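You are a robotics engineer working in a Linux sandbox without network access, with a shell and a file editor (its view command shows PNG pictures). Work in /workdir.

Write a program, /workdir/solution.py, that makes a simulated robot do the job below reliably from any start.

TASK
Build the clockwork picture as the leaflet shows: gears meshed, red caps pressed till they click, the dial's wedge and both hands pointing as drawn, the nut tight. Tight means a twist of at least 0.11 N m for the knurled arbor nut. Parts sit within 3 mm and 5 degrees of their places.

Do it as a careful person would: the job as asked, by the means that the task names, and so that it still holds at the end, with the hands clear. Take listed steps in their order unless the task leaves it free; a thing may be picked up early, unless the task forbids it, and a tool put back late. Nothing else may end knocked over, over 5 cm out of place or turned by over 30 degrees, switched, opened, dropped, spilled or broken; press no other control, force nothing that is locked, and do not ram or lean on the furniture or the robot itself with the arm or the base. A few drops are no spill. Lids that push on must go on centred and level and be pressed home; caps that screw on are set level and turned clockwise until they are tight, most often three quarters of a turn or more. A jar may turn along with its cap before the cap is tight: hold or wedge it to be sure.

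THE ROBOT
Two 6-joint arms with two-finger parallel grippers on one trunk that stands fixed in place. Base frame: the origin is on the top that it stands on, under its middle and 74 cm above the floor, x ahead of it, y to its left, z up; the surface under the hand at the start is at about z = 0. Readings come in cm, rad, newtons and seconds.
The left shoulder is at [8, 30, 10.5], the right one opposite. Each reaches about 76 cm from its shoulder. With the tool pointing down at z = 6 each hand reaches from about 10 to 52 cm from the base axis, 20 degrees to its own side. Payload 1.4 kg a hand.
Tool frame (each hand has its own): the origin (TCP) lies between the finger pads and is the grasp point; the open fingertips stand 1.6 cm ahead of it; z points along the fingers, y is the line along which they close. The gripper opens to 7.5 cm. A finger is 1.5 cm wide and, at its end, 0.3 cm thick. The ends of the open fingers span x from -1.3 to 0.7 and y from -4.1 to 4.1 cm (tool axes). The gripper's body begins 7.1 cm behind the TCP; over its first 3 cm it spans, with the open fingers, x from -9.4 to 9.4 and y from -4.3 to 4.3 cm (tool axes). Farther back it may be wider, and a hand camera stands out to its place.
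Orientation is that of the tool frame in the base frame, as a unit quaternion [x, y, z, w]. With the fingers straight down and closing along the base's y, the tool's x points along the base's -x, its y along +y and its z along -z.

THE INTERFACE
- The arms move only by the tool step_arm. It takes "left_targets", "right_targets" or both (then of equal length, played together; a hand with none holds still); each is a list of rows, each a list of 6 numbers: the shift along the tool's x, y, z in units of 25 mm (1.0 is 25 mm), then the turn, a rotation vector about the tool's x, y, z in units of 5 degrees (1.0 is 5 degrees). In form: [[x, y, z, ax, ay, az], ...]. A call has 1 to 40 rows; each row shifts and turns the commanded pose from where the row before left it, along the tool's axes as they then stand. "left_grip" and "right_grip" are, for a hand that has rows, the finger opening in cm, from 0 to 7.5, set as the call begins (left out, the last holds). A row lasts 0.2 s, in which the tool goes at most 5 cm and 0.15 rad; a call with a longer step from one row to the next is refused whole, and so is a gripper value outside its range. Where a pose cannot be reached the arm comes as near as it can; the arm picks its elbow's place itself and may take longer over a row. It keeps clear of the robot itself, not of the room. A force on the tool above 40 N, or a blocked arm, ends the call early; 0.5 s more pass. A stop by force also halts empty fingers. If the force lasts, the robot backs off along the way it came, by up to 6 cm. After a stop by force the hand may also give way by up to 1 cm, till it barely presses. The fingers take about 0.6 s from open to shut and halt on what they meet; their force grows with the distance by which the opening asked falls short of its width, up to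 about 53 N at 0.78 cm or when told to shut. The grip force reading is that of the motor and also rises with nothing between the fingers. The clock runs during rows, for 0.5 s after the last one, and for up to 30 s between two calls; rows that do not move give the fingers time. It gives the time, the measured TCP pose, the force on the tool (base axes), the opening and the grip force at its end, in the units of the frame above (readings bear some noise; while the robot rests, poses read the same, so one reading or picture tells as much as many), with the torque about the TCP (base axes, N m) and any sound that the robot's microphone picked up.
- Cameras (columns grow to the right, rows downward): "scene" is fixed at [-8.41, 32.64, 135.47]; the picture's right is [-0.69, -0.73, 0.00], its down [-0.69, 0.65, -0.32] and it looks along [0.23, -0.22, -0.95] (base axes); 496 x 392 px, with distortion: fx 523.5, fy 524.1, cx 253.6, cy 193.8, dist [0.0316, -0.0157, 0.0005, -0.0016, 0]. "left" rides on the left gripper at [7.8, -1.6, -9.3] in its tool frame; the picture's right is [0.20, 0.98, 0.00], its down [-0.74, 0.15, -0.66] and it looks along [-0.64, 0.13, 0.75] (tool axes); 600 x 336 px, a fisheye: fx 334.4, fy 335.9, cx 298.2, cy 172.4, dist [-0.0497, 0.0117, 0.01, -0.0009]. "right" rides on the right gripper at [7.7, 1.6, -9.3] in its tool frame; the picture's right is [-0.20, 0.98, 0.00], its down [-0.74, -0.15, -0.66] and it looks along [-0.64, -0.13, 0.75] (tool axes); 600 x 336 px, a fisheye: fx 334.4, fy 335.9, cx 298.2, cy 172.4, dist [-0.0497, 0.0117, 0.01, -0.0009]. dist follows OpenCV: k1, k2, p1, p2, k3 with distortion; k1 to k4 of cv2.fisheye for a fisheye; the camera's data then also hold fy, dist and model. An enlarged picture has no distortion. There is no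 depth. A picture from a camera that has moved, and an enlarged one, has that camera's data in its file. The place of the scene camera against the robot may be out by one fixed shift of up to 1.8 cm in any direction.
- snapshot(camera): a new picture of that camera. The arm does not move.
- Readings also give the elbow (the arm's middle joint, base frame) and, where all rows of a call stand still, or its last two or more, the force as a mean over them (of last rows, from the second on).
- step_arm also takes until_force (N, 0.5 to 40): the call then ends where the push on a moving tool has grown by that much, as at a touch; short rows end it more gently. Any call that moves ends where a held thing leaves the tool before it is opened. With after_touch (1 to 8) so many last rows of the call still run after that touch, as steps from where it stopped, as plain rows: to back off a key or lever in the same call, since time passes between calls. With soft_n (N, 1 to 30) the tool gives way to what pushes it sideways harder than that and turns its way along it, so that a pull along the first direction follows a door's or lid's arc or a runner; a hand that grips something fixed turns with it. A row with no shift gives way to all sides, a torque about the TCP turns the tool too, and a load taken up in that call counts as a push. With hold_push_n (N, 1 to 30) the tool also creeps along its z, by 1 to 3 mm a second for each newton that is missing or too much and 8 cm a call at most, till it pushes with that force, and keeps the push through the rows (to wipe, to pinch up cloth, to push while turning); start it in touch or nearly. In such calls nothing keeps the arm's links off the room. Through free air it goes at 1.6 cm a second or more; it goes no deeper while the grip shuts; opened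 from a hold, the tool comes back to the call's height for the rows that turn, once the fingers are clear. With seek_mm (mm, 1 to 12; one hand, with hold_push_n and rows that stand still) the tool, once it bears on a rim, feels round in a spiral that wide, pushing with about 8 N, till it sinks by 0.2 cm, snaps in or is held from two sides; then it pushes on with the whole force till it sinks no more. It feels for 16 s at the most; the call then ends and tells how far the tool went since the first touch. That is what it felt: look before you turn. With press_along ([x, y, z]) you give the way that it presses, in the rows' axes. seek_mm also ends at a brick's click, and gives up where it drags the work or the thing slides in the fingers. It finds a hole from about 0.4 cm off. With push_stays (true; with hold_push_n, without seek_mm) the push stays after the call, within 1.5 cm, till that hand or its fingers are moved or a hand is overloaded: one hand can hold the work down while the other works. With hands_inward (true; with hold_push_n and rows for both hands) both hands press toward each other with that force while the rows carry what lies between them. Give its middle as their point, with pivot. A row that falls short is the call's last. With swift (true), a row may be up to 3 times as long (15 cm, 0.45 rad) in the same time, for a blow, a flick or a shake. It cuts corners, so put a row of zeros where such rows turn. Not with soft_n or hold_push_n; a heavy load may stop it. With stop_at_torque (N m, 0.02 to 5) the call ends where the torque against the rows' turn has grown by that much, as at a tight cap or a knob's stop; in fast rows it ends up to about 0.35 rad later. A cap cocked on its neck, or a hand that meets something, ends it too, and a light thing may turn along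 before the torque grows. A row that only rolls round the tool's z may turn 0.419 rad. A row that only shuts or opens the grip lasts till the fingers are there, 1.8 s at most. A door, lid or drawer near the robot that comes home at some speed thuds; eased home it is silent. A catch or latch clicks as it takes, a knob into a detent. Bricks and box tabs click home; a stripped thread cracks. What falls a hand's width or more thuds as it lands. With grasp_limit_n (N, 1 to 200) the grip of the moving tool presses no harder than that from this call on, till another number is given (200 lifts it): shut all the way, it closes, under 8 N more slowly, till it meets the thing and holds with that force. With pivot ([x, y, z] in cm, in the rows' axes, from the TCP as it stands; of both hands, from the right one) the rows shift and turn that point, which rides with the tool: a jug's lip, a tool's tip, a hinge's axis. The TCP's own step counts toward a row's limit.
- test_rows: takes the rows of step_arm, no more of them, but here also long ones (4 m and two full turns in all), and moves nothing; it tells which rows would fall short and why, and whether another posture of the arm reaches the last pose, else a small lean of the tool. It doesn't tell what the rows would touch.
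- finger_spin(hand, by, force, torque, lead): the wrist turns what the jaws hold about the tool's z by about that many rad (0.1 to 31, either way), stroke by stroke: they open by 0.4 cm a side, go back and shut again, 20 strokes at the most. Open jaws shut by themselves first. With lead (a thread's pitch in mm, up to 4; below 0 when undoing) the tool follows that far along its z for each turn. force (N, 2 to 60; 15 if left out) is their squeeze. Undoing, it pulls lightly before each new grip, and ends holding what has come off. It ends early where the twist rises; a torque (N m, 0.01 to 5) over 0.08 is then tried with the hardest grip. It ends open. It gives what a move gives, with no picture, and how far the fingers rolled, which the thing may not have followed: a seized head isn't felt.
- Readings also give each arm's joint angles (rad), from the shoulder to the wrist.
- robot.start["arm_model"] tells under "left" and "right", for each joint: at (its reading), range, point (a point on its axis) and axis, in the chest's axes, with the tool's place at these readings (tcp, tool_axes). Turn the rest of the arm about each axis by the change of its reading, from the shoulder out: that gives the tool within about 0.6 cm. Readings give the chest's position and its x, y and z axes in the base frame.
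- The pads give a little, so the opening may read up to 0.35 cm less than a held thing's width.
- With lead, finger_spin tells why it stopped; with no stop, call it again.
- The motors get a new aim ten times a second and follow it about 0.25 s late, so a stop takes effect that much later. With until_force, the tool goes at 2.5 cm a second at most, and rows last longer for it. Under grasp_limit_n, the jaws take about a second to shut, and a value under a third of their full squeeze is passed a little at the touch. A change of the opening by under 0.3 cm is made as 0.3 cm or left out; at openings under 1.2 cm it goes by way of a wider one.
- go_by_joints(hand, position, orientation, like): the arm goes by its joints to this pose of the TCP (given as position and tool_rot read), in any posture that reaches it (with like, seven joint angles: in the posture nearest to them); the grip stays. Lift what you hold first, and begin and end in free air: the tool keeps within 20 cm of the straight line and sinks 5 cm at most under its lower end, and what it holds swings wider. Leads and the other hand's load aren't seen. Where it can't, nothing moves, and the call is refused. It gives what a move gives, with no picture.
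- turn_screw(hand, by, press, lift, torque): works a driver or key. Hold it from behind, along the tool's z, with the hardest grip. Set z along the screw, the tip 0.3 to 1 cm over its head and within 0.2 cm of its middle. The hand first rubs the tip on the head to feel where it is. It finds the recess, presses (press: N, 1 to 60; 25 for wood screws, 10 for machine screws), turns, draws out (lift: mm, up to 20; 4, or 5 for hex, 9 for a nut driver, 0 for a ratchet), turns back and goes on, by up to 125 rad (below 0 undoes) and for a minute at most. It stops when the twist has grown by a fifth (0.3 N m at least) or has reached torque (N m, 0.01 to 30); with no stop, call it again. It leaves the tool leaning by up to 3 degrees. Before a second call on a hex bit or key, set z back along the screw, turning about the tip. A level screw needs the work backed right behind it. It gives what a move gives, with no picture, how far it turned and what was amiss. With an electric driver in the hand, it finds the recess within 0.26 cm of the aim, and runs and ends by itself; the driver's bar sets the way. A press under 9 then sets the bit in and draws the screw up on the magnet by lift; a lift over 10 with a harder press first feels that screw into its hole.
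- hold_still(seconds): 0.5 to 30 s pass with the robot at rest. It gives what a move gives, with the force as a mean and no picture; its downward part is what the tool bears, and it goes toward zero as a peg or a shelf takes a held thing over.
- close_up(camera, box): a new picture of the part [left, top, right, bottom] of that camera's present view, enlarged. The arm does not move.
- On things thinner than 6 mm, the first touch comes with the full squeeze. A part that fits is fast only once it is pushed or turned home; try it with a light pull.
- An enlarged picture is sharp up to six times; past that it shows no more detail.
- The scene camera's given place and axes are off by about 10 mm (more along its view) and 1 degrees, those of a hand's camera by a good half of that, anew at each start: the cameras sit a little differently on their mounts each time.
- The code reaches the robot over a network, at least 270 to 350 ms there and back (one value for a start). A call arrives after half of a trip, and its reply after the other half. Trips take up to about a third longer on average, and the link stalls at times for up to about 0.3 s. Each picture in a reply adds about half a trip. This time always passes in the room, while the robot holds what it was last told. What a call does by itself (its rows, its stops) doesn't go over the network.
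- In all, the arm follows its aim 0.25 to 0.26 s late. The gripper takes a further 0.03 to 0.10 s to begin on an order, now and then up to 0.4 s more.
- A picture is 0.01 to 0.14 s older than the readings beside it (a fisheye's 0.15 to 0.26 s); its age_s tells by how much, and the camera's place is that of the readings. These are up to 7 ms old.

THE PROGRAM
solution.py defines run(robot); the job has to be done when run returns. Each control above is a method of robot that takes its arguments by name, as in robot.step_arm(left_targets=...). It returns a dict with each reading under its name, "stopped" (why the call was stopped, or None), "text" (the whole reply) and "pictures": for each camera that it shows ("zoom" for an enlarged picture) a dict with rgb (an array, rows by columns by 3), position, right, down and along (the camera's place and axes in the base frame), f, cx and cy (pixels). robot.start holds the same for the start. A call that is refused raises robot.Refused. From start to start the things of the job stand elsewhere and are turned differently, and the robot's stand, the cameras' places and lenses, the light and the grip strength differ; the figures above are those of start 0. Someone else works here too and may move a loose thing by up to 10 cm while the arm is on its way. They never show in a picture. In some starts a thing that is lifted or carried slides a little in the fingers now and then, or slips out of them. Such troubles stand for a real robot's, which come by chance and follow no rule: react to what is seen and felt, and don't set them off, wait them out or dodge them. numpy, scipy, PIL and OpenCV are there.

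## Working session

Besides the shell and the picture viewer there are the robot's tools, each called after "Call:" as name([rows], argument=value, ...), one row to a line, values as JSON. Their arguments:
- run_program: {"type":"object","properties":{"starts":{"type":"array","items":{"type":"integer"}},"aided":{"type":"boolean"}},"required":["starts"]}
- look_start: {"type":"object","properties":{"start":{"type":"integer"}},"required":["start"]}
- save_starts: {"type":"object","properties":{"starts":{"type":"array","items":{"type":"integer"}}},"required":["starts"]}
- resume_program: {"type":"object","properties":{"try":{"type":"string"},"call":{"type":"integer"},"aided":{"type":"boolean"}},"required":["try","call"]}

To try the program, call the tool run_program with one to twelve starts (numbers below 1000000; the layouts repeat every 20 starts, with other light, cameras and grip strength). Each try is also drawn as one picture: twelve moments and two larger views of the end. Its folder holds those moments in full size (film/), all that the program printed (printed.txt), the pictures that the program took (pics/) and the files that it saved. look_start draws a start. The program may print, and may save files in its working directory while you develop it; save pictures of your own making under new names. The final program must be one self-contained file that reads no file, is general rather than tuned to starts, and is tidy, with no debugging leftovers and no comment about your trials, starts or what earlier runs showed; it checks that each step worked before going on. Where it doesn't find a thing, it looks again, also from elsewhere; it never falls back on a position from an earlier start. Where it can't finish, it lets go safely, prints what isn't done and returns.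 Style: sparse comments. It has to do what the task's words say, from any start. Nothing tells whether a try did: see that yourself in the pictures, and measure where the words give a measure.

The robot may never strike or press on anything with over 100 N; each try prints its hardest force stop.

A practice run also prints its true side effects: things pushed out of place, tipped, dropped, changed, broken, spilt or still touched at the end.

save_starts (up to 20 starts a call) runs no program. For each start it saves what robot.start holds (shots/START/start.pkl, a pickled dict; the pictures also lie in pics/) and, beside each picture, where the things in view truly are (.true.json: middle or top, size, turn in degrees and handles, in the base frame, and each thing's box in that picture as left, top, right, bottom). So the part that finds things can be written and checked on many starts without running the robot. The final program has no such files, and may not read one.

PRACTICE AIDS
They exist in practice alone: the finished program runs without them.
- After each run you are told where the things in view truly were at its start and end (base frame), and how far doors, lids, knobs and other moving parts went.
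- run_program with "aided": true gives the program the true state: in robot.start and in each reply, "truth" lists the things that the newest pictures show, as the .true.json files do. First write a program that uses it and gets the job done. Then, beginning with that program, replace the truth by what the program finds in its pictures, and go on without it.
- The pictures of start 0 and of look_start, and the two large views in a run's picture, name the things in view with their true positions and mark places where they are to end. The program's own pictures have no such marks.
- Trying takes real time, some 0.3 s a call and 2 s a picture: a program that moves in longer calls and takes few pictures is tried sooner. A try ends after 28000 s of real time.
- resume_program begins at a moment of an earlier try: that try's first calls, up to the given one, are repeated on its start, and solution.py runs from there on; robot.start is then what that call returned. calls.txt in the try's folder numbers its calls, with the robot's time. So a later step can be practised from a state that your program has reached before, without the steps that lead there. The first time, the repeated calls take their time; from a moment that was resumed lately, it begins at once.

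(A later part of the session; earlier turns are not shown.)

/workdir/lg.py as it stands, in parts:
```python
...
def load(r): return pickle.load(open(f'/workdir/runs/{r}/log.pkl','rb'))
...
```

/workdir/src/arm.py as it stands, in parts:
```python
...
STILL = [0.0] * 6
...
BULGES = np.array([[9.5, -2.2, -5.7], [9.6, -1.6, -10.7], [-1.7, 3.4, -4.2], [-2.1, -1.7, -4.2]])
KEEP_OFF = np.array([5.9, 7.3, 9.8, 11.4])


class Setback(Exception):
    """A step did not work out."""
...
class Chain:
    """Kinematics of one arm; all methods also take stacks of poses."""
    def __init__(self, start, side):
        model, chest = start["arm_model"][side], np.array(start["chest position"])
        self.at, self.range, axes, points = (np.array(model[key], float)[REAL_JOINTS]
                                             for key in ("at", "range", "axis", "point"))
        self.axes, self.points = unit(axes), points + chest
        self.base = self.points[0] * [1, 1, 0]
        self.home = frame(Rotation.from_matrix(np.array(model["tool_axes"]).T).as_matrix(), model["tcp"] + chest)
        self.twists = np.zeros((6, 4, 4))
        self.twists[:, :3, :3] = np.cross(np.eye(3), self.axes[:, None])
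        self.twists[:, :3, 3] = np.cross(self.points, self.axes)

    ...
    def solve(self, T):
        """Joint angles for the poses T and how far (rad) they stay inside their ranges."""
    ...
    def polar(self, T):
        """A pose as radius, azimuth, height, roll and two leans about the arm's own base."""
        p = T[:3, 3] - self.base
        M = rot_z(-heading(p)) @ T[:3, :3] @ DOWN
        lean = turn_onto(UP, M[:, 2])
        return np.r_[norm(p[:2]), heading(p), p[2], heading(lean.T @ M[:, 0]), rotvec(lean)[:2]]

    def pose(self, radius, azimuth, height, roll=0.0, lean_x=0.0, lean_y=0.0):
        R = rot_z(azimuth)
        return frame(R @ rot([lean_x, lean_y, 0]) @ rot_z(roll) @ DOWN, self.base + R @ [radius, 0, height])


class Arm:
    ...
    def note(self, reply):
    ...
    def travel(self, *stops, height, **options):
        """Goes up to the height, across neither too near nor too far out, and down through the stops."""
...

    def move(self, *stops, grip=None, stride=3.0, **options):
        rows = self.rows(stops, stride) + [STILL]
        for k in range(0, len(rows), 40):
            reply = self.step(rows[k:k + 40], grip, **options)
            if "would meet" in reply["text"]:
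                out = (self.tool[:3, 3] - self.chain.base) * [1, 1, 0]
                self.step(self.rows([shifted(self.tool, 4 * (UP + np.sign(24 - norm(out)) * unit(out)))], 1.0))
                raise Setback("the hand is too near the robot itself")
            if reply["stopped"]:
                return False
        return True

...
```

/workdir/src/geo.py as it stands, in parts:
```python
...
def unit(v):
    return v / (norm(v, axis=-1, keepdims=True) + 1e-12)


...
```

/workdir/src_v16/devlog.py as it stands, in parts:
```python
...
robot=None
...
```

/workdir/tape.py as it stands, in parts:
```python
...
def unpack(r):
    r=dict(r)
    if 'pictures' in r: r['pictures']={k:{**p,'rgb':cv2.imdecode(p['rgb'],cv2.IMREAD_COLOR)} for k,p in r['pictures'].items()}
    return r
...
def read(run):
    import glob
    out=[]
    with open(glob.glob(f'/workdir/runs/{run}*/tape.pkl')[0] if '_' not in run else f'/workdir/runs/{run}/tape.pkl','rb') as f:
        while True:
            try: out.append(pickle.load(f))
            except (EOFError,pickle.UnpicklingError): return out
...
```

```bash
cd /workdir && cat src/parts.py; cat stub.py build.py
```

```text
from fit import *

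# Lengths are in cm. The slate's frame lies in its painted face, x toward the arbor's end, y toward 12 o'clock.
SLATE_TOP = 1.6
FACE = (25.8, 15.805)
AXLES = {"brass": (-8.996, -1.196), "silver": (-4.797, -4.141), "copper": (-1.325, -1.230),
         "black": (2.645, 0.214), "blue": (5.453, -2.313)}
ARBOR = (9.196, 4.300)
PIN_TOP, ARBOR_TOP = 2.44, 3.6
MOSAICS = {
    (-12.150, 7.193): ".x.x.xx...xxxxx x.x.x.xxx..xxx. xx.xxxxxxxxxxxx xx.xxxx..xxxxxx .xxx.xxxxxxxxxx",
    (-3.381, -4.975): "xx.x.xxx ..xxx... xx.xxxx.",
    (5.387, -2.129): "..x.x.xxxx .xxxxxxxxx xxxx.xxx.. xxxxxxxxxx x.xx.xxxx. xx..xx.xxx ...xxxx.xx",
}
LIGHTER = unit(np.ones(3))
GREENER = unit(np.array([-1.0, 1.0, 0.0]))
TIP = 1.6


def slate_shape(detailed):
    shape = Shape()
    shape.outline(box(*FACE), 0, step=0.2, colour=GREENER, wall=False, trim=0.1)
    if not detailed:
        return shape.done()
    for (x, y), pattern in MOSAICS.items():
        for j, row in enumerate(pattern.split()):
            for i in (i for i, mark in enumerate(row) if mark == "x"):
                shape.outline(box(0.489, 0.503, (x + 0.6965 * i, y - 0.7126 * j)), 0, step=0.5, colour=LIGHTER,
                              wall=False)
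    layers = [(box(0.8, 0.8, ARBOR), 2.5), (ring(0.25, 20) + ARBOR, ARBOR_TOP)]
    shape.corners(box(0.8, 0.8, ARBOR), 0.1, 2.5, step=0.2)
    for at in map(np.array, AXLES.values()):
        shape.circle(0.7, 0.075, at, step=0.2)
        shape.barrel(0.4, 0.2, 1.6, at)
        shape.barrel(0.25, 1.8, 2.3, at)
        layers += [(ring(0.4, 20) + at, 1.6), (ring(0.25, 20) + at, 2.4)]
    shape.solid(layers, 13)
    return shape.done()


def finger_shape(opening):
    shape = Shape()
    for s in (-1, 1):
        y = s * opening / 2
        shape.line([0.55, y, TIP], [-0.57, y, TIP], 0.06)
        shape.line([-0.57, y, TIP], [-1.83, y - 0.035 * s, -0.4], 0.1)
        shape.line([0.60, y + 0.303 * s, 1.5], [0.53, y + 0.69 * s, -0.5], 0.08)
        shape.line([0.52, y + 0.752 * s, -0.9], [0.45, y + 1.62 * s, -2.9], 0.12)
    return shape.done()


def finger_hulls(side):
    """One finger, with its inner face in the plane y = 0, as two convex pieces."""
    levels = [(TIP, -0.57, 0.32), (-0.9, -2.2, 0.78), (-7.2, -7.0, 3.6)]
    slices = [[(x, y * side, z) for x in (back, 0.6) for y in (0, thick)] for z, back, thick in levels]
    return [hull(np.array(a + b)) for a, b in zip(slices, slices[1:])]


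POSTS = [prism(box(0.8, 0.8, ARBOR), 0, 2.5), prism(ring(0.25, 8) + ARBOR, 2.5, ARBOR_TOP)]
POSTS += [prism(ring(0.25, 8) + at, 0, PIN_TOP) for at in AXLES.values()]
FINGERS = {side: finger_hulls(side) for side in (-1, 1)}
PALM = prism(box(11.0, 13.0, (-3.5, 0)), -25.0, -6.8)


class Kind:
    """A sort of part, with its origin in the middle of its underside.

    The fingertips take it at height tip, where it is width wide; its looks repeat after a turn by period.
    """

    def __init__(self, name, shape, solids, colour, radius, height, width, tip, period):
        self.name, self.shape, self.solids, self.colour = name, shape.done(), solids, colour
        self.radius, self.height, self.width, self.tip, self.period = radius, height, width, tip, period
        self.large = width > 3 or height > 1.5
        self.pointed = period > np.pi


def gear(name, teeth, colour, spoked=False):
    flank = [(0.15 * teeth + r, w) for r, w in ((-0.353, 0.251), (-0.132, 0.234), (0.038, 0.192), (0.256, 0.068))]
    tooth = np.array([(np.sqrt(r * r - w * w), s * w) for s in (-1, 1) for r, w in flank[::-s]])
    poly = np.vstack([tooth @ rot_z(2 * np.pi * k / teeth)[:2, :2].T for k in range(teeth)])
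    radius, rim = flank[-1][0], 0.15 * teeth - 0.79
    shape = Shape()
    shape.outline(poly, 0.6, step=0.15)
    shape.outline(poly, 0, face=-1, step=0.3)
    shape.circle(0.9, 1.6, step=0.08)
    shape.circle(0.425, 1.6, hole=True, step=0.08)
    shape.barrel(0.9, 0.6, 1.6)
    if spoked:
        shape.circle(rim, 0.6, hole=True, step=0.2)
    shape.solid([(poly, 0.6)] + [(ring(rim, 40), 0)] * spoked + [(ring(0.9, 40), 1.6)], radius)
    solids = [prism(ring(radius + 0.1, 12), 0, 0.6), prism(ring(0.95, 8), 0.6, 1.6)]
    return Kind(name + " gear", shape, solids, colour, radius, 1.6, 1.8, 0.78, 2 * np.pi / teeth)


def cap():
    shape = Shape()
    shape.lathe([(0, 0), (0.797, 0), (0.797, 1.1), (0.5, 1.318), (0, 1.395)])
    shape.circle(0.28, 0, face=-1, hole=True, step=0.06)
    return Kind("cap", shape, [prism(ring(0.85, 8), 0, 1.35)], "red", 0.8, 1.4, 1.6, 0.25, 0)


def dial():
    shape = Shape()
    shape.circle(2.88, 0.915, step=0.15)
    shape.circle(2.9, 0, face=-1, step=0.2)
    shape.barrel(2.9, 0, 0.9)
    shape.outline(box(0.87, 0.87)[::-1], 0.915, trim=0.05)
    for k in range(1, 12):
        mark = box(0.13, 0.4, (0, 2.5)) if k % 3 else box(0.25, 0.65, (0, 2.376))
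        shape.outline(mark @ rot_z(k * np.pi / 6)[:2, :2].T, 0.915, step=0.14, colour=-LIGHTER, wall=False)
    wedge = np.array([[0, 1.78], [0.433, 2.69], [-0.433, 2.69]])
    shape.outline(wedge, 0.915, step=0.05, colour=-LIGHTER, wall=False, trim=0.05)
    shape.solid([(ring(2.9, 60), 0.9)], 2.9)
    return Kind("dial", shape, [prism(ring(3.0, 12), 0, 0.9)], "pale", 2.9, 0.9, 5.8, 0.2, 2 * np.pi)


def hand(name, colour, flank):
    blade = np.array([(s * x, y) for s in (1, -1) for x, y in flank[::s]])
    shape = Shape()
    shape.circle(0.88, 0.91, step=0.08)
    shape.circle(0.9, 0, face=-1, step=0.08)
    shape.barrel(0.9, 0, 0.88)
    shape.outline(box(0.878, 0.878)[::-1], 0.91, step=0.07, trim=0.04)
    shape.outline(blade, 0.213, step=0.08)
    shape.outline(blade, 0.01, face=-1, step=0.1)
    shape.solid([(blade, 0.21), (ring(0.93, 60), 0.86)], 2.8)
    solids = [prism(ring(0.95, 8), 0, 0.9), prism(blade, 0, 0.22)]
    return Kind(name, shape, solids, colour, flank[-1][1], 0.9, 1.8, 0.25, 2 * np.pi)


def nut():
    poly = ring(1.25, 12, np.pi / 12)
    shape = Shape()
    shape.outline(poly, 1.2, step=0.1)
    shape.outline(poly, 0.3, face=-1, step=0.1)
    shape.corners(poly, 0.3, 1.2, step=0.25)
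    shape.circle(0.28, 1.2, hole=True, step=0.06)
    shape.solid([(poly, 1.2)], 1.25)
    return Kind("nut", shape, [prism(poly, 0, 1.2)], "yellow", 1.25, 1.2, 2.41, 0.32, np.pi / 6)


SLATE, SLATE_BORDER = slate_shape(True), slate_shape(False)
GEARS = {"brass": gear("brass", 22, "yellow", True), "silver": gear("silver", 12, "pale"),
         "copper": gear("copper", 18, "copper", True), "black": gear("black", 10, "dark"),
         "blue": gear("blue", 15, "blue")}
CAP, DIAL, NUT = cap(), dial(), nut()
HOUR = hand("hour hand", "dark", [(0.244, 0.88), (0.516, 1.5), (0.01, 2.3)])
MINUTE = hand("minute hand", "blue", [(0.208, 0.88), (0.266, 1.8), (0.01, 2.755)])
KINDS = [*GEARS.values(), CAP, DIAL, HOUR, MINUTE, NUT]
STEPS = [(GEARS[name], np.array([*at, 0.075])) for name, at in AXLES.items()]
STEPS += [(CAP, np.array([*at, 1.7])) for at in AXLES.values()]
STEPS += [(kind, np.array([*ARBOR, 0.9 * k])) for k, kind in enumerate((DIAL, HOUR, MINUTE, NUT))]
import sys,os; sys.path[:0]=['/workdir','/workdir/src']
from tape import Tape
import devlog, job
def run(robot):
    sys.stdout=open('log.txt','w',buffering=1)
    import shutil; shutil.copytree('/workdir/src','src',dirs_exist_ok=True,ignore=shutil.ignore_patterns('__pycache__'))
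    devlog.robot=robot=Tape(robot)
    mode=int(os.getcwd().split('start')[-1].split('_')[0])//1000
    K=job.KINDS
    only={1:K[:5],2:[job.CAP],3:K[6:],4:[job.NUT]}.get(mode,K)
    job.STEPS=[s for s in job.STEPS if s[0] in only]
    job.run(robot)
import re
order='geo fit parts arm search bench plan job'.split()
out=[]
for m in order:
    s=open(f'/workdir/src/{m}.py').read()
    s=re.sub(r'^from (%s) import \*\n'%'|'.join(order),'',s,flags=re.M)
    s=re.sub(r'^from devlog import.*\n','',s,flags=re.M)
    s=re.sub(r'^ *log\(.*\n','',s,flags=re.M)
    out.append(s.strip('\n'))
DOC='''"""Builds the clockwork picture.

The hand cameras find the slate and the parts by fitting their edges. Each part is picked up, measured again in the
fingers, lined up over its post and lowered by feel, and it counts as fitted once that is seen, heard or felt.
"""
'''
print(DOC+'\n\n\n'.join(out))
```

```bash
cd /workdir && cp -r src src_v17 && python - <<'E'
import sys,pickle,numpy as np
sys.path[:0]=['/workdir','/workdir/src']
import glob
p=sorted(glob.glob('shots/*/start.pkl'))[0]
st=pickle.load(open(p,'rb'))
print(st['arm_model']['left'])
import arm
c=arm.Chain(st,'left')
print(c.range,c.at)
for r in (40,44,46,48,50,51,52,53):
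    for lean in (0,-10,-20,-30):
        q,s=c.solve(c.pose(r,0,6,110*np.pi/180,0,lean*np.pi/180))
        print(r,lean,q.round(2),np.round(s,2))
E
sed -n 195,215p runs/022_start8029/calls.txt; cat tape.py
```

```text
{'at': [0.00454, 0.43337, 0.0, 1.2706, 1.43518, 1.56539, 0.00785], 'range': [[-2.58309, 3.01942], [-1.53589, 2.05949], [0.0, 0.0], [0.03491, 3.05433], [-1.53589, 1.53589], [0.03491, 3.10669], [-2.05949, 2.05949]], 'point': [[6.0, 30.0, -4.09], [8.0, 29.99, 0.0], [8.0, 29.99, 0.0], [19.09, 29.94, 23.96], [44.17, 29.82, 26.66], [48.13, 29.81, 19.27], [44.19, 29.8, 15.73]], 'axis': [[0.0, 0.0, -1.0], [0.0046, 1.0, 0.0], [0.0, 0.0, 0.0], [0.0046, 1.0, 0.0], [0.0046, 1.0, 0.0], [1.0, -0.0046, 0.0025], [-0.0025, 0.0054, 1.0]], 'slides': [False, False, False, False, False, False, False], 'tcp': [39.83, 29.72, 2.62], 'tool_axes': [[-1.0, -0.0033, -0.0025], [-0.0033, 1.0, -0.0054], [0.0025, -0.0054, -1.0]]}
[[-2.58309  3.01942]
 [-1.53589  2.05949]
 [ 0.03491  3.05433]
 [-1.53589  1.53589]
 [ 0.03491  3.10669]
 [-2.05949  2.05949]] [0.00454 0.43337 1.2706  1.43518 1.56539 0.00785]
40 0 [-0.11  0.46  1.51  1.17  1.57  1.81] 0.25
40 -10 [-0.12  0.31  1.75  0.91  1.55  1.81] 0.25
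40 -20 [-0.13  0.18  1.96  0.65  1.53  1.8 ] 0.26
40 -30 [-0.14  0.08  2.17  0.37  1.5   1.8 ] 0.26
44 0 [-0.1   0.63  1.25  1.26  1.57  1.82] 0.24
44 -10 [-0.1   0.46  1.54  0.97  1.55  1.82] 0.24
44 -20 [-0.11  0.33  1.78  0.69  1.53  1.81] 0.24
44 -30 [-0.12  0.22  2.    0.4   1.51  1.82] 0.24
46 0 [-0.09  0.72  1.1   1.32  1.57  1.83] 0.21
46 -10 [-0.1   0.54  1.42  1.01  1.55  1.82] 0.24
46 -20 [-0.11  0.4   1.68  0.71  1.53  1.82] 0.24
46 -30 [-0.11  0.29  1.91  0.42  1.51  1.82] 0.24
48 0 [-0.09  0.83  0.91  1.4   1.57  1.83] 0.13
48 -10 [-0.09  0.63  1.28  1.06  1.55  1.83] 0.23
48 -20 [-0.1   0.47  1.57  0.75  1.54  1.83] 0.23
48 -30 [-0.11  0.36  1.82  0.44  1.52  1.83] 0.23
50 0 [-0.09  0.98  0.64  1.52  1.57  1.83] 0.01
50 -10 [-0.09  0.72  1.13  1.12  1.56  1.83] 0.23
50 -20 [-0.1   0.55  1.45  0.79  1.54  1.83] 0.23
50 -30 [-0.1   0.43  1.71  0.47  1.52  1.83] 0.23
51 0 [-0.08  1.12  0.36  1.66  1.57  1.84] -0.12
51 -10 [-0.09  0.77  1.05  1.15  1.56  1.83] 0.23
51 -20 [-0.09  0.59  1.39  0.81  1.54  1.83] 0.23
51 -30 [-0.1   0.47  1.66  0.49  1.52  1.83] 0.23
52 0 [-0.08  1.07  0.48  1.57  1.57  1.84] -1.0
52 -10 [-0.09  0.82  0.95  1.19  1.56  1.83] 0.22
52 -20 [-0.09  0.63  1.32  0.84  1.54  1.83] 0.23
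52 -30 [-0.1   0.51  1.61  0.51  1.52  1.84] 0.22
53 0 [-0.08  1.16  0.31  1.67  1.57  1.84] -1.0
53 -10 [-0.08  0.88  0.84  1.24  1.56  1.84] 0.22
53 -20 [-0.09  0.68  1.25  0.86  1.54  1.84] 0.22
53 -30 [-0.1   0.54  1.55  0.53  1.52  1.84] 0.22
195 328.4 s close_up
196 331.0 s step_arm
197 331.3 s close_up
198 333.6 s step_arm
199 334.8 s step_arm
200 342.4 s step_arm
201 342.7 s close_up
202 344.6 s close_up
203 345.3 s close_up
204 346.1 s close_up
205 346.8 s close_up
206 347.6 s close_up
207 354.9 s step_arm
208 358.7 s step_arm
209 359.1 s close_up
210 361.2 s step_arm
211 361.6 s close_up
212 363.9 s step_arm
213 365.7 s step_arm
214 367.3 s step_arm
215 367.6 s close_up
import pickle,time,sys,cv2,numpy as np
def pack(r):
    r=dict(r)
    if 'pictures' in r: r['pictures']={k:{**p,'rgb':cv2.imencode('.png',p['rgb'],[cv2.IMWRITE_PNG_COMPRESSION,1])[1]} for k,p in r['pictures'].items()}
    return r
def unpack(r):
    r=dict(r)
    if 'pictures' in r: r['pictures']={k:{**p,'rgb':cv2.imdecode(p['rgb'],cv2.IMREAD_COLOR)} for k,p in r['pictures'].items()}
    return r
class Tape:
    def __init__(s,robot):
        s.robot=robot; s.start=robot.start; s.Refused=robot.Refused; s.f=open('tape.pkl','wb'); s.n=0; s.last=robot.start; s.truth=robot.start.get('truth')
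        pickle.dump(('start',{},pack(s.start)),s.f)
    def __getattr__(s,name):
        def call(**kw):
            try: r=getattr(s.robot,name)(**kw)
            except s.Refused as e:
                pickle.dump((name,kw,{'refused':str(e)}),s.f); s.n+=1; raise
            s.n+=1; s.last=r; s.truth=r.get('truth',s.truth); pickle.dump((name,kw,pack(r)),s.f); s.f.flush(); return r
        return call
def read(run):
    import glob
    out=[]
    with open(glob.glob(f'/workdir/runs/{run}*/tape.pkl')[0] if '_' not in run else f'/workdir/runs/{run}/tape.pkl','rb') as f:
        while True:
            try: out.append(pickle.load(f))
            except (EOFError,pickle.UnpicklingError): return out
class Done(BaseException): pass
class Replay:
    class Refused(Exception): pass
    def __init__(s,run,stop=10**9):
        s.calls=read(run); s.start=unpack(s.calls[0][2]); s.n=0; s.stop=stop; s.truth=s.start.get('truth'); s.last=s.start
    def __getattr__(s,name):
        def call(**kw):
            s.n+=1
            if s.n>=len(s.calls) or s.n>s.stop: raise Done('end')
            if s.calls[s.n][0]!=name: raise Done(f'diverged at {s.n}: {name} vs {s.calls[s.n][0]}')
            r=s.calls[s.n][2]
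            if 'refused' in r: raise s.Refused(r['refused'])
            s.last=r; s.truth=r.get('truth',s.truth); return unpack(r)
        return call
```

```bash
cd /workdir && python - <<'E'
import sys,pickle,numpy as np
sys.path[:0]=['/workdir','/workdir/src']
import tape
c=tape.read('022_start8029')
for i in range(196,216):
    n,kw,r=c[i]
    if n=='step_arm':
        print(i,[k for k in kw],len(kw.get('left_targets',[])),r['left_position'],r['left_joint angles'],r['stopped'],r['text'][:300].replace('\n',' | ') if 'short' in r['text'] else '')
E
grep -n "" runs/022_start8029/log.txt | awk -F: '$2 ~ /^ *(19[6-9]|20[0-9]|21[0-2]) /' | cut -c1-220 | head -50
```

```text
196 ['left_targets'] 4 [35.53, -12.22, 4.98] [0.852, 0.97, 0.0, 0.717, 1.395, 1.492, 1.805] None 
198 ['left_targets', 'until_force'] 7 [35.44, -11.25, 4.22] [0.846, 0.949, 0.0, 0.78, 1.381, 1.508, 1.812] stopped in row 6 (left hand): the force on the tool changed by as much as was asked; the commanded pose now lies on the row's line, as far along as the tool got 
199 ['left_targets'] 2 [35.49, -11.25, 4.49] [0.848, 0.955, 0.0, 0.761, 1.396, 1.517, 1.812] None 
200 ['left_targets', 'left_grip'] 32 [36.58, -13.29, 6.89] [0.93, 1.096, 0.0, 0.374, 1.339, 1.529, 0.143] None 
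207 ['left_targets'] 26 [57.94, 34.32, 6.27] [-0.127, 1.281, 0.0, 0.021, 1.545, 1.447, 0.063] stopped in row 26 (left hand): the arm was blocked; the commanded pose is now the measured one 
208 ['right_targets', 'right_grip'] 0 [57.94, 34.32, 6.25] [-0.127, 1.281, 0.0, 0.021, 1.545, 1.447, 0.063] None 
210 ['right_targets'] 0 [57.94, 34.32, 6.25] [-0.127, 1.279, 0.0, 0.021, 1.545, 1.447, 0.063] None 
212 ['right_targets', 'until_force'] 0 [57.94, 34.31, 6.25] [-0.127, 1.281, 0.0, 0.021, 1.545, 1.447, 0.063] None 
213 ['right_targets', 'right_grip'] 0 [57.93, 34.32, 6.24] [-0.127, 1.281, 0.0, 0.021, 1.545, 1.447, 0.063] None 
214 ['right_targets'] 0 [57.93, 34.31, 6.24] [-0.127, 1.281, 0.0, 0.021, 1.545, 1.447, 0.063] None 
294:196    step left 4 [36.43 -9.25 4.00] F [-0.30 0.20 -0.90] 2.83   t=331
295:197 look cap 0.75 76.25 [37.19 -9.30 0.83] [-0.05 0.26 -0.24] 0.00
296:198    step left 7 [36.28 -8.26 3.31] F [0.30 1.70 0.60] 2.83 stopped in row 6 (left hand): touch  t=334
297:199    step left 2 [36.33 -8.26 3.58] F [-2.20 2.00 -0.50] 2.83   t=335
298:199 grasp miss [-0.39 1.29 -1.61] 2.82
299:199 SETBACK the fingers do not get round the cap 
301:199 choose cap [(76, 'l', False), (17, 'l', True), (62, 'r', False), (1115, 'r', True)]
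302:200    step left 32 [37.73 -10.26 6.07] F [-2.50 2.40 -0.50] 2.83   t=342
303:201 look cap 0.07 9.06 [36.05 -9.36 -0.73] [-1.14 -0.06 -1.56] 92.90
304:203 scan cap [40.80 -12.37 1.20] 0.36 42.80 [40.75 -12.83 1.01] 1.15
305:204 scan cap [49.05 -19.50 1.20] 0.34 40.25 [47.03 -16.86 1.86] 77.99
306:205 scan cap [50.55 0.88 1.20] 0.18 22.98 [51.00 1.74 -0.43] 35.96
307:206 scan cap [32.30 -27.62 1.20] 0.26 30.33 [33.51 -27.68 2.19] 150.43
308:206 SETBACK the cap is not where it was 
310:206 choose cap [(100, 'l', False), (62, 'r', False), (1116, 'r', True)]
311:207    step left 26 [55.95 36.78 5.48] F [2.46 0.74 1.88] 2.83 stopped in row 26 (left hand): the arm was blocked  t=355
312:208    step right 15 [41.66 -13.48 6.07] F [-1.50 -0.10 -0.40] 2.80   t=359
313:209 look cap 0.77 98.88 [41.34 -13.22 1.05] [-0.16 0.27 0.28] 0.00
314:209 choose cap [(99, 'l', False), (62, 'r', False), (1115, 'r', True)]
315:210    step right 3 [41.34 -13.33 3.74] F [0.80 0.40 0.00] 2.80   t=361
316:211 look cap 0.73 95.12 [41.38 -13.00 1.03] [0.03 0.22 -0.02] 0.00
317:212    step right 6 [41.41 -12.94 2.34] F [0.20 -0.30 -0.60] 2.80   t=364
318:212 grasp miss [-0.03 0.06 -0.16] 0.50
```

```bash
cd /workdir && python - <<'E'
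import re
p='src/arm.py'; s=open(p).read()
s=s.replace('''KEEP_OFF = np.array([5.9, 7.3, 9.8, 11.4])
''','''KEEP_OFF = np.array([5.9, 7.3, 9.8, 11.4])
ELBOW, LEAST_BEND = 2, 0.66
''')
s=s.replace('''        self.axes, self.points = unit(axes), points + chest
''','''        self.axes, self.points = unit(axes), points + chest
        self.range[ELBOW, 0] = LEAST_BEND
''')
s=s.replace('''    def move(self, *stops, grip=None, stride=3.0, **options):
        rows = self.rows(stops, stride) + [STILL]
''','''    def bend(self):
        """Brings the arm back by its joints once the elbow is too straight to follow rows."""
        _, azimuth, _, roll = self.chain.polar(self.tool)[:4]
        T = self.chain.pose(38, azimuth, 16, np.clip(roll, -1.7, 1.7), 0, -10 * DEG)
        self.note(self.robot.go_by_joints(hand=self.side, position=T[:3, 3].tolist(),
                                          orientation=Rotation.from_matrix(T[:3, :3]).as_quat().tolist(),
                                          like=np.insert(self.chain.solve(T)[0], ELBOW, 0).tolist()))

    def move(self, *stops, grip=None, stride=3.0, **options):
        if self.joints[ELBOW] < LEAST_BEND / 3:
            self.bend()
            raise Setback("the arm was stretched too far")
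        rows = self.rows(stops, stride) + [STILL]
''')
open(p,'w').write(s)
E
cat > solution.py <<'E'
import sys,os; sys.path[:0]=['/workdir','/workdir/src']
import tape, devlog, job, numpy as np
def run(robot):
    print(robot.start.keys())
    st=tape.unpack(tape.read('022_start8029')[0][2])
    class R:
        start={**st,**{k:v for k,v in robot.start.items() if k not in('pictures',)}}
        def __getattr__(s,n): return getattr(robot,n)
    r=R(); devlog.robot=None
    import arm as A
    A.log=lambda *a: print(*a); A.extra=lambda r:''
    a=A.Arm(r,'left')
    print(a.joints,a.tool[:3,3])
    try: a.move(a.parked)
    except A.Setback as e: print(e)
    print(a.reply['text'])
    print(a.joints,a.tool[:3,3])
    a.travel(a.parked,height=10.5)
    print(a.joints,a.tool[:3,3])
E
cat src/devlog.py
```

```text
import numpy as np, time
robot=None
def fmt(a):
    if isinstance(a,(float,np.floating)): return f'{a:.2f}'
    if isinstance(a,np.ndarray): return '['+' '.join(f'{v:.2f}' for v in a.ravel())+']'
    return str(a)
def log(*a): print(robot.n if robot else '',*map(fmt,a))
def extra(r):
    return ' | '.join(l[:150] for l in r['text'].split('\n') if not l.startswith(('time:','left_','right_','chest','left joints','right joints','truth','stopped in','hardest','stops so')))[:300]+' t=%.0f'%r['time']
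```

Call:
resume_program(try="022_start8029", call=207, aided=true)

```text
start 8029: the program ran to its end; ended at 360 s after 2 calls; force stops 0; side effects: none; picture: runs/023_start8029/film.png
truly, at the start (base frame, cm): painted slate with axles middle [31.5, 6.5, 2.6], turned -175.0 degrees; brass gear wheel middle [41.1, 41.4, 1.4], turned -123.0 degrees; silver gear wheel middle [29.3, 34.0, 1.4], turned -90.0 degrees; copper gear wheel middle [35.6, 26.1, 1.4], turned 167.0 degrees; black gear wheel middle [29.0, 46.5, 1.4], turned -47.0 degrees; blue gear wheel middle [12.6, 40.6, 0.8], turned -3.0 degrees; clock dial middle [30.3, -17.2, 1.1], turned 81.0 degrees; black hour hand middle [36.2, -27.9, 1.1], turned -35.0 degrees; blue minute hand middle [42.9, -27.0, 1.1], turned -119.0 degrees; red axle cap middle [39.1, -22.7, 1.3], turned -131.0 degrees; red axle cap middle [36.9, -10.8, 0.7], turned 175.0 degrees; red axle cap middle [35.7, -37.8, 1.3], turned 144.0 degrees; red axle cap middle [44.6, -12.8, 1.0], turned 172.0 degrees; red axle cap middle [40.8, -15.1, 1.3], turned -20.0 degrees; knurled arbor nut middle [30.9, -30.8, 1.2], turned 69.0 degrees; gear wheel board middle [34.5, 34.5, 0.3], turned -90.0 degrees
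truly, at the end (base frame, cm): painted slate with axles middle [31.5, 6.5, 2.6], turned -175.0 degrees; brass gear wheel middle [40.3, 8.5, 2.5], turned -175.0 degrees; silver gear wheel middle [35.9, 11.0, 2.5], turned -139.0 degrees; copper gear wheel middle [32.7, 7.9, 2.5], turned 137.0 degrees; black gear wheel middle [28.9, 6.0, 2.5], turned -121.0 degrees; clock dial middle [30.3, -17.2, 1.1], turned 81.0 degrees; black hour hand middle [36.2, -27.9, 1.1], turned -35.0 degrees; blue minute hand middle [42.9, -27.0, 1.1], turned -119.0 degrees; red axle cap middle [39.1, -22.7, 1.3], turned -131.0 degrees; red axle cap middle [36.9, -10.8, 0.7], turned 175.0 degrees; red axle cap middle [35.7, -37.8, 1.3], turned 144.0 degrees; red axle cap middle [44.6, -12.8, 1.0], turned 172.0 degrees; red axle cap middle [40.8, -15.1, 1.3], turned -20.0 degrees; knurled arbor nut middle [30.9, -30.8, 1.2], turned 69.0 degrees; gear wheel board middle [34.5, 34.5, 0.3], turned -90.0 degrees; napkin middle [30.0, -50.3, 2.0], its own corners [[29.1, -41.5, 0.1], [27.7, -48.5, 0.6], [29.0, -60.7, 0.1], [38.1, -44.4, 0.1]], 24% lying open
dict_keys(['stopped', 'text', 'time', 'left_position', 'left_tool_rot', 'left_contact_force', 'left_mean force', 'left_torque', 'left_opening', 'left_finger_force', 'left_joint angles', 'left_elbow', 'right_position', 'right_tool_rot', 'right_contact_force', 'right_mean force', 'right_torque', 'right_opening', 'right_finger_force', 'right_joint angles', 'right_elbow', "left joints allow a turn about the tool's z of", 'chest position', 'chest axes', 'stops so far', 'stopped in row 26 (left hand)', 'truth', 'pictures', 'arm_model'])
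[-0.127  1.281  0.021  1.545  1.447  0.063] [57.93 34.33  6.27]
the arm was stretched too far
time: 356.8
left_position: [44.2, 33.14, 16.11]
left_tool_rot: [-0.082, 0.992, -0.001, 0.101]
left_contact_force: [-2.7, 0.4, -1.0]
left_torque: [-0.02, -0.05, 0.01]
left_opening: 2.83
left_finger_force: 0.1
left_joint angles: [-0.093, 0.445, 0.0, 1.117, 1.377, 1.567, 0.075]
left_elbow: [19.3, 31.2, 34.29]
right_position: [24.61, -36.68, 13.23]
right_tool_rot: [0.175, 0.984, 0.008, -0.027]
right_contact_force: [0.6, -0.3, 0.0]
right_torque: [-0.02, 0.03, -0.02]
right_opening: 0.0
right_finger_force: 38.8
right_joint angles: [-0.351, -0.065, 0.0, 1.871, 1.391, 1.564, 0.002]
right_elbow: [6.3, -30.1, 36.78]
chest position: [0.0, -0.0, 10.5]
chest axes: [[1.0, 0.0001, 0.0], [-0.0001, 1.0, 0.0], [0.0, 0.0, 1.0]]
stops so far: 1
[-0.093  0.445  1.117  1.377  1.567  0.075] [44.2  33.14 16.11]
   step left 9 [25.55 36.04 13.3 ] F [ 0.11 -0.03 -0.18] 2.83  
[-0.298 -0.061  1.859  1.375  1.576  0.01 ] [25.55 36.04 13.3 ]
```

```bash
cd /workdir && cp stub.py solution.py && grep -h " scan " runs/02[0-2]_*/log.txt | awk '$3!="cap" && $3!="nut" && $3!="hour" && $3!="minute"' | python -c "
import sys,re
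rows=[]
for l in sys.stdin:
    m=re.match(r'(\d+) scan (.*?) \[(.*?)\] ([\d.]+) ([\d.]+) \[(.*?)\] ([\d.]+)',l)
    if m: rows.append((m[2],float(m[4]),float(m[5]),float(m[7]),m[6]))
import collections
for k in sorted(set(r[0] for r in rows)):
    rr=[r for r in rows if r[0]==k and r[1]>0.55 and r[2]>35]
    print(k,len(rr),'lowest counts',[(r[1],round(r[2]),round(r[3])) for r in sorted(rr,key=lambda r:r[2])[:8]],'tilts',sorted(round(r[3]) for r in rr)[-6:])
"; grep -n "SETBACK\|=====" runs/022_start8024/log.txt | head -60
```

```text
black gear 28 lowest counts [(0.83, 94, 1), (0.81, 115, 1), (0.74, 132, 1), (0.68, 169, 1), (0.7, 173, 39), (0.77, 179, 0), (0.68, 180, 1), (0.7, 180, 0)] tilts [15, 16, 17, 17, 19, 39]
blue gear 28 lowest counts [(0.62, 53, 1), (0.71, 75, 1), (0.7, 83, 1), (0.85, 125, 0), (0.69, 135, 2), (0.7, 141, 2), (0.85, 157, 1), (0.86, 242, 0)] tilts [2, 2, 2, 2, 3, 11]
brass gear 25 lowest counts [(0.84, 129, 1), (0.84, 138, 0), (0.87, 148, 0), (0.89, 157, 1), (0.82, 188, 7), (0.73, 196, 1), (0.83, 241, 1), (0.72, 281, 1)] tilts [1, 1, 1, 7, 8, 8]
copper gear 27 lowest counts [(0.68, 119, 1), (0.86, 138, 1), (0.86, 151, 1), (0.68, 154, 1), (0.69, 193, 1), (0.69, 196, 1), (0.69, 198, 1), (0.71, 220, 8)] tilts [1, 3, 3, 8, 9, 10]
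dial 25 lowest counts [(0.75, 102, 16), (0.79, 147, 1), (0.73, 155, 1), (0.75, 159, 10), (0.74, 182, 10), (0.76, 206, 1), (0.72, 232, 1), (0.8, 239, 2)] tilts [8, 8, 10, 10, 11, 16]
silver gear 27 lowest counts [(0.7, 57, 2), (0.84, 82, 0), (0.85, 83, 1), (0.88, 87, 1), (0.72, 184, 0), (0.7, 200, 0), (0.71, 203, 1), (0.74, 218, 1)] tilts [1, 1, 1, 2, 2, 17]
106:61 ===== brass gear
148:89 ===== silver gear
185:113 ===== copper gear
310:203 SETBACK the copper gear left the fingers 
470:313 ===== black gear
506:337 ===== blue gear
542:361 ===== cap
578:381 ===== cap
594:391 SETBACK the cap left the fingers 
680:449 SETBACK the cap left the fingers 
765:504 ===== cap
820:534 SETBACK the cap does not go on 
849:554 SETBACK the cap left the fingers 
938:613 ===== cap
997:648 ===== cap
1110:760 ===== dial
1124:770 SETBACK the dial left the fingers 
1159:793 ===== hour hand
1194:817 ===== minute hand
1226:838 ===== nut
```

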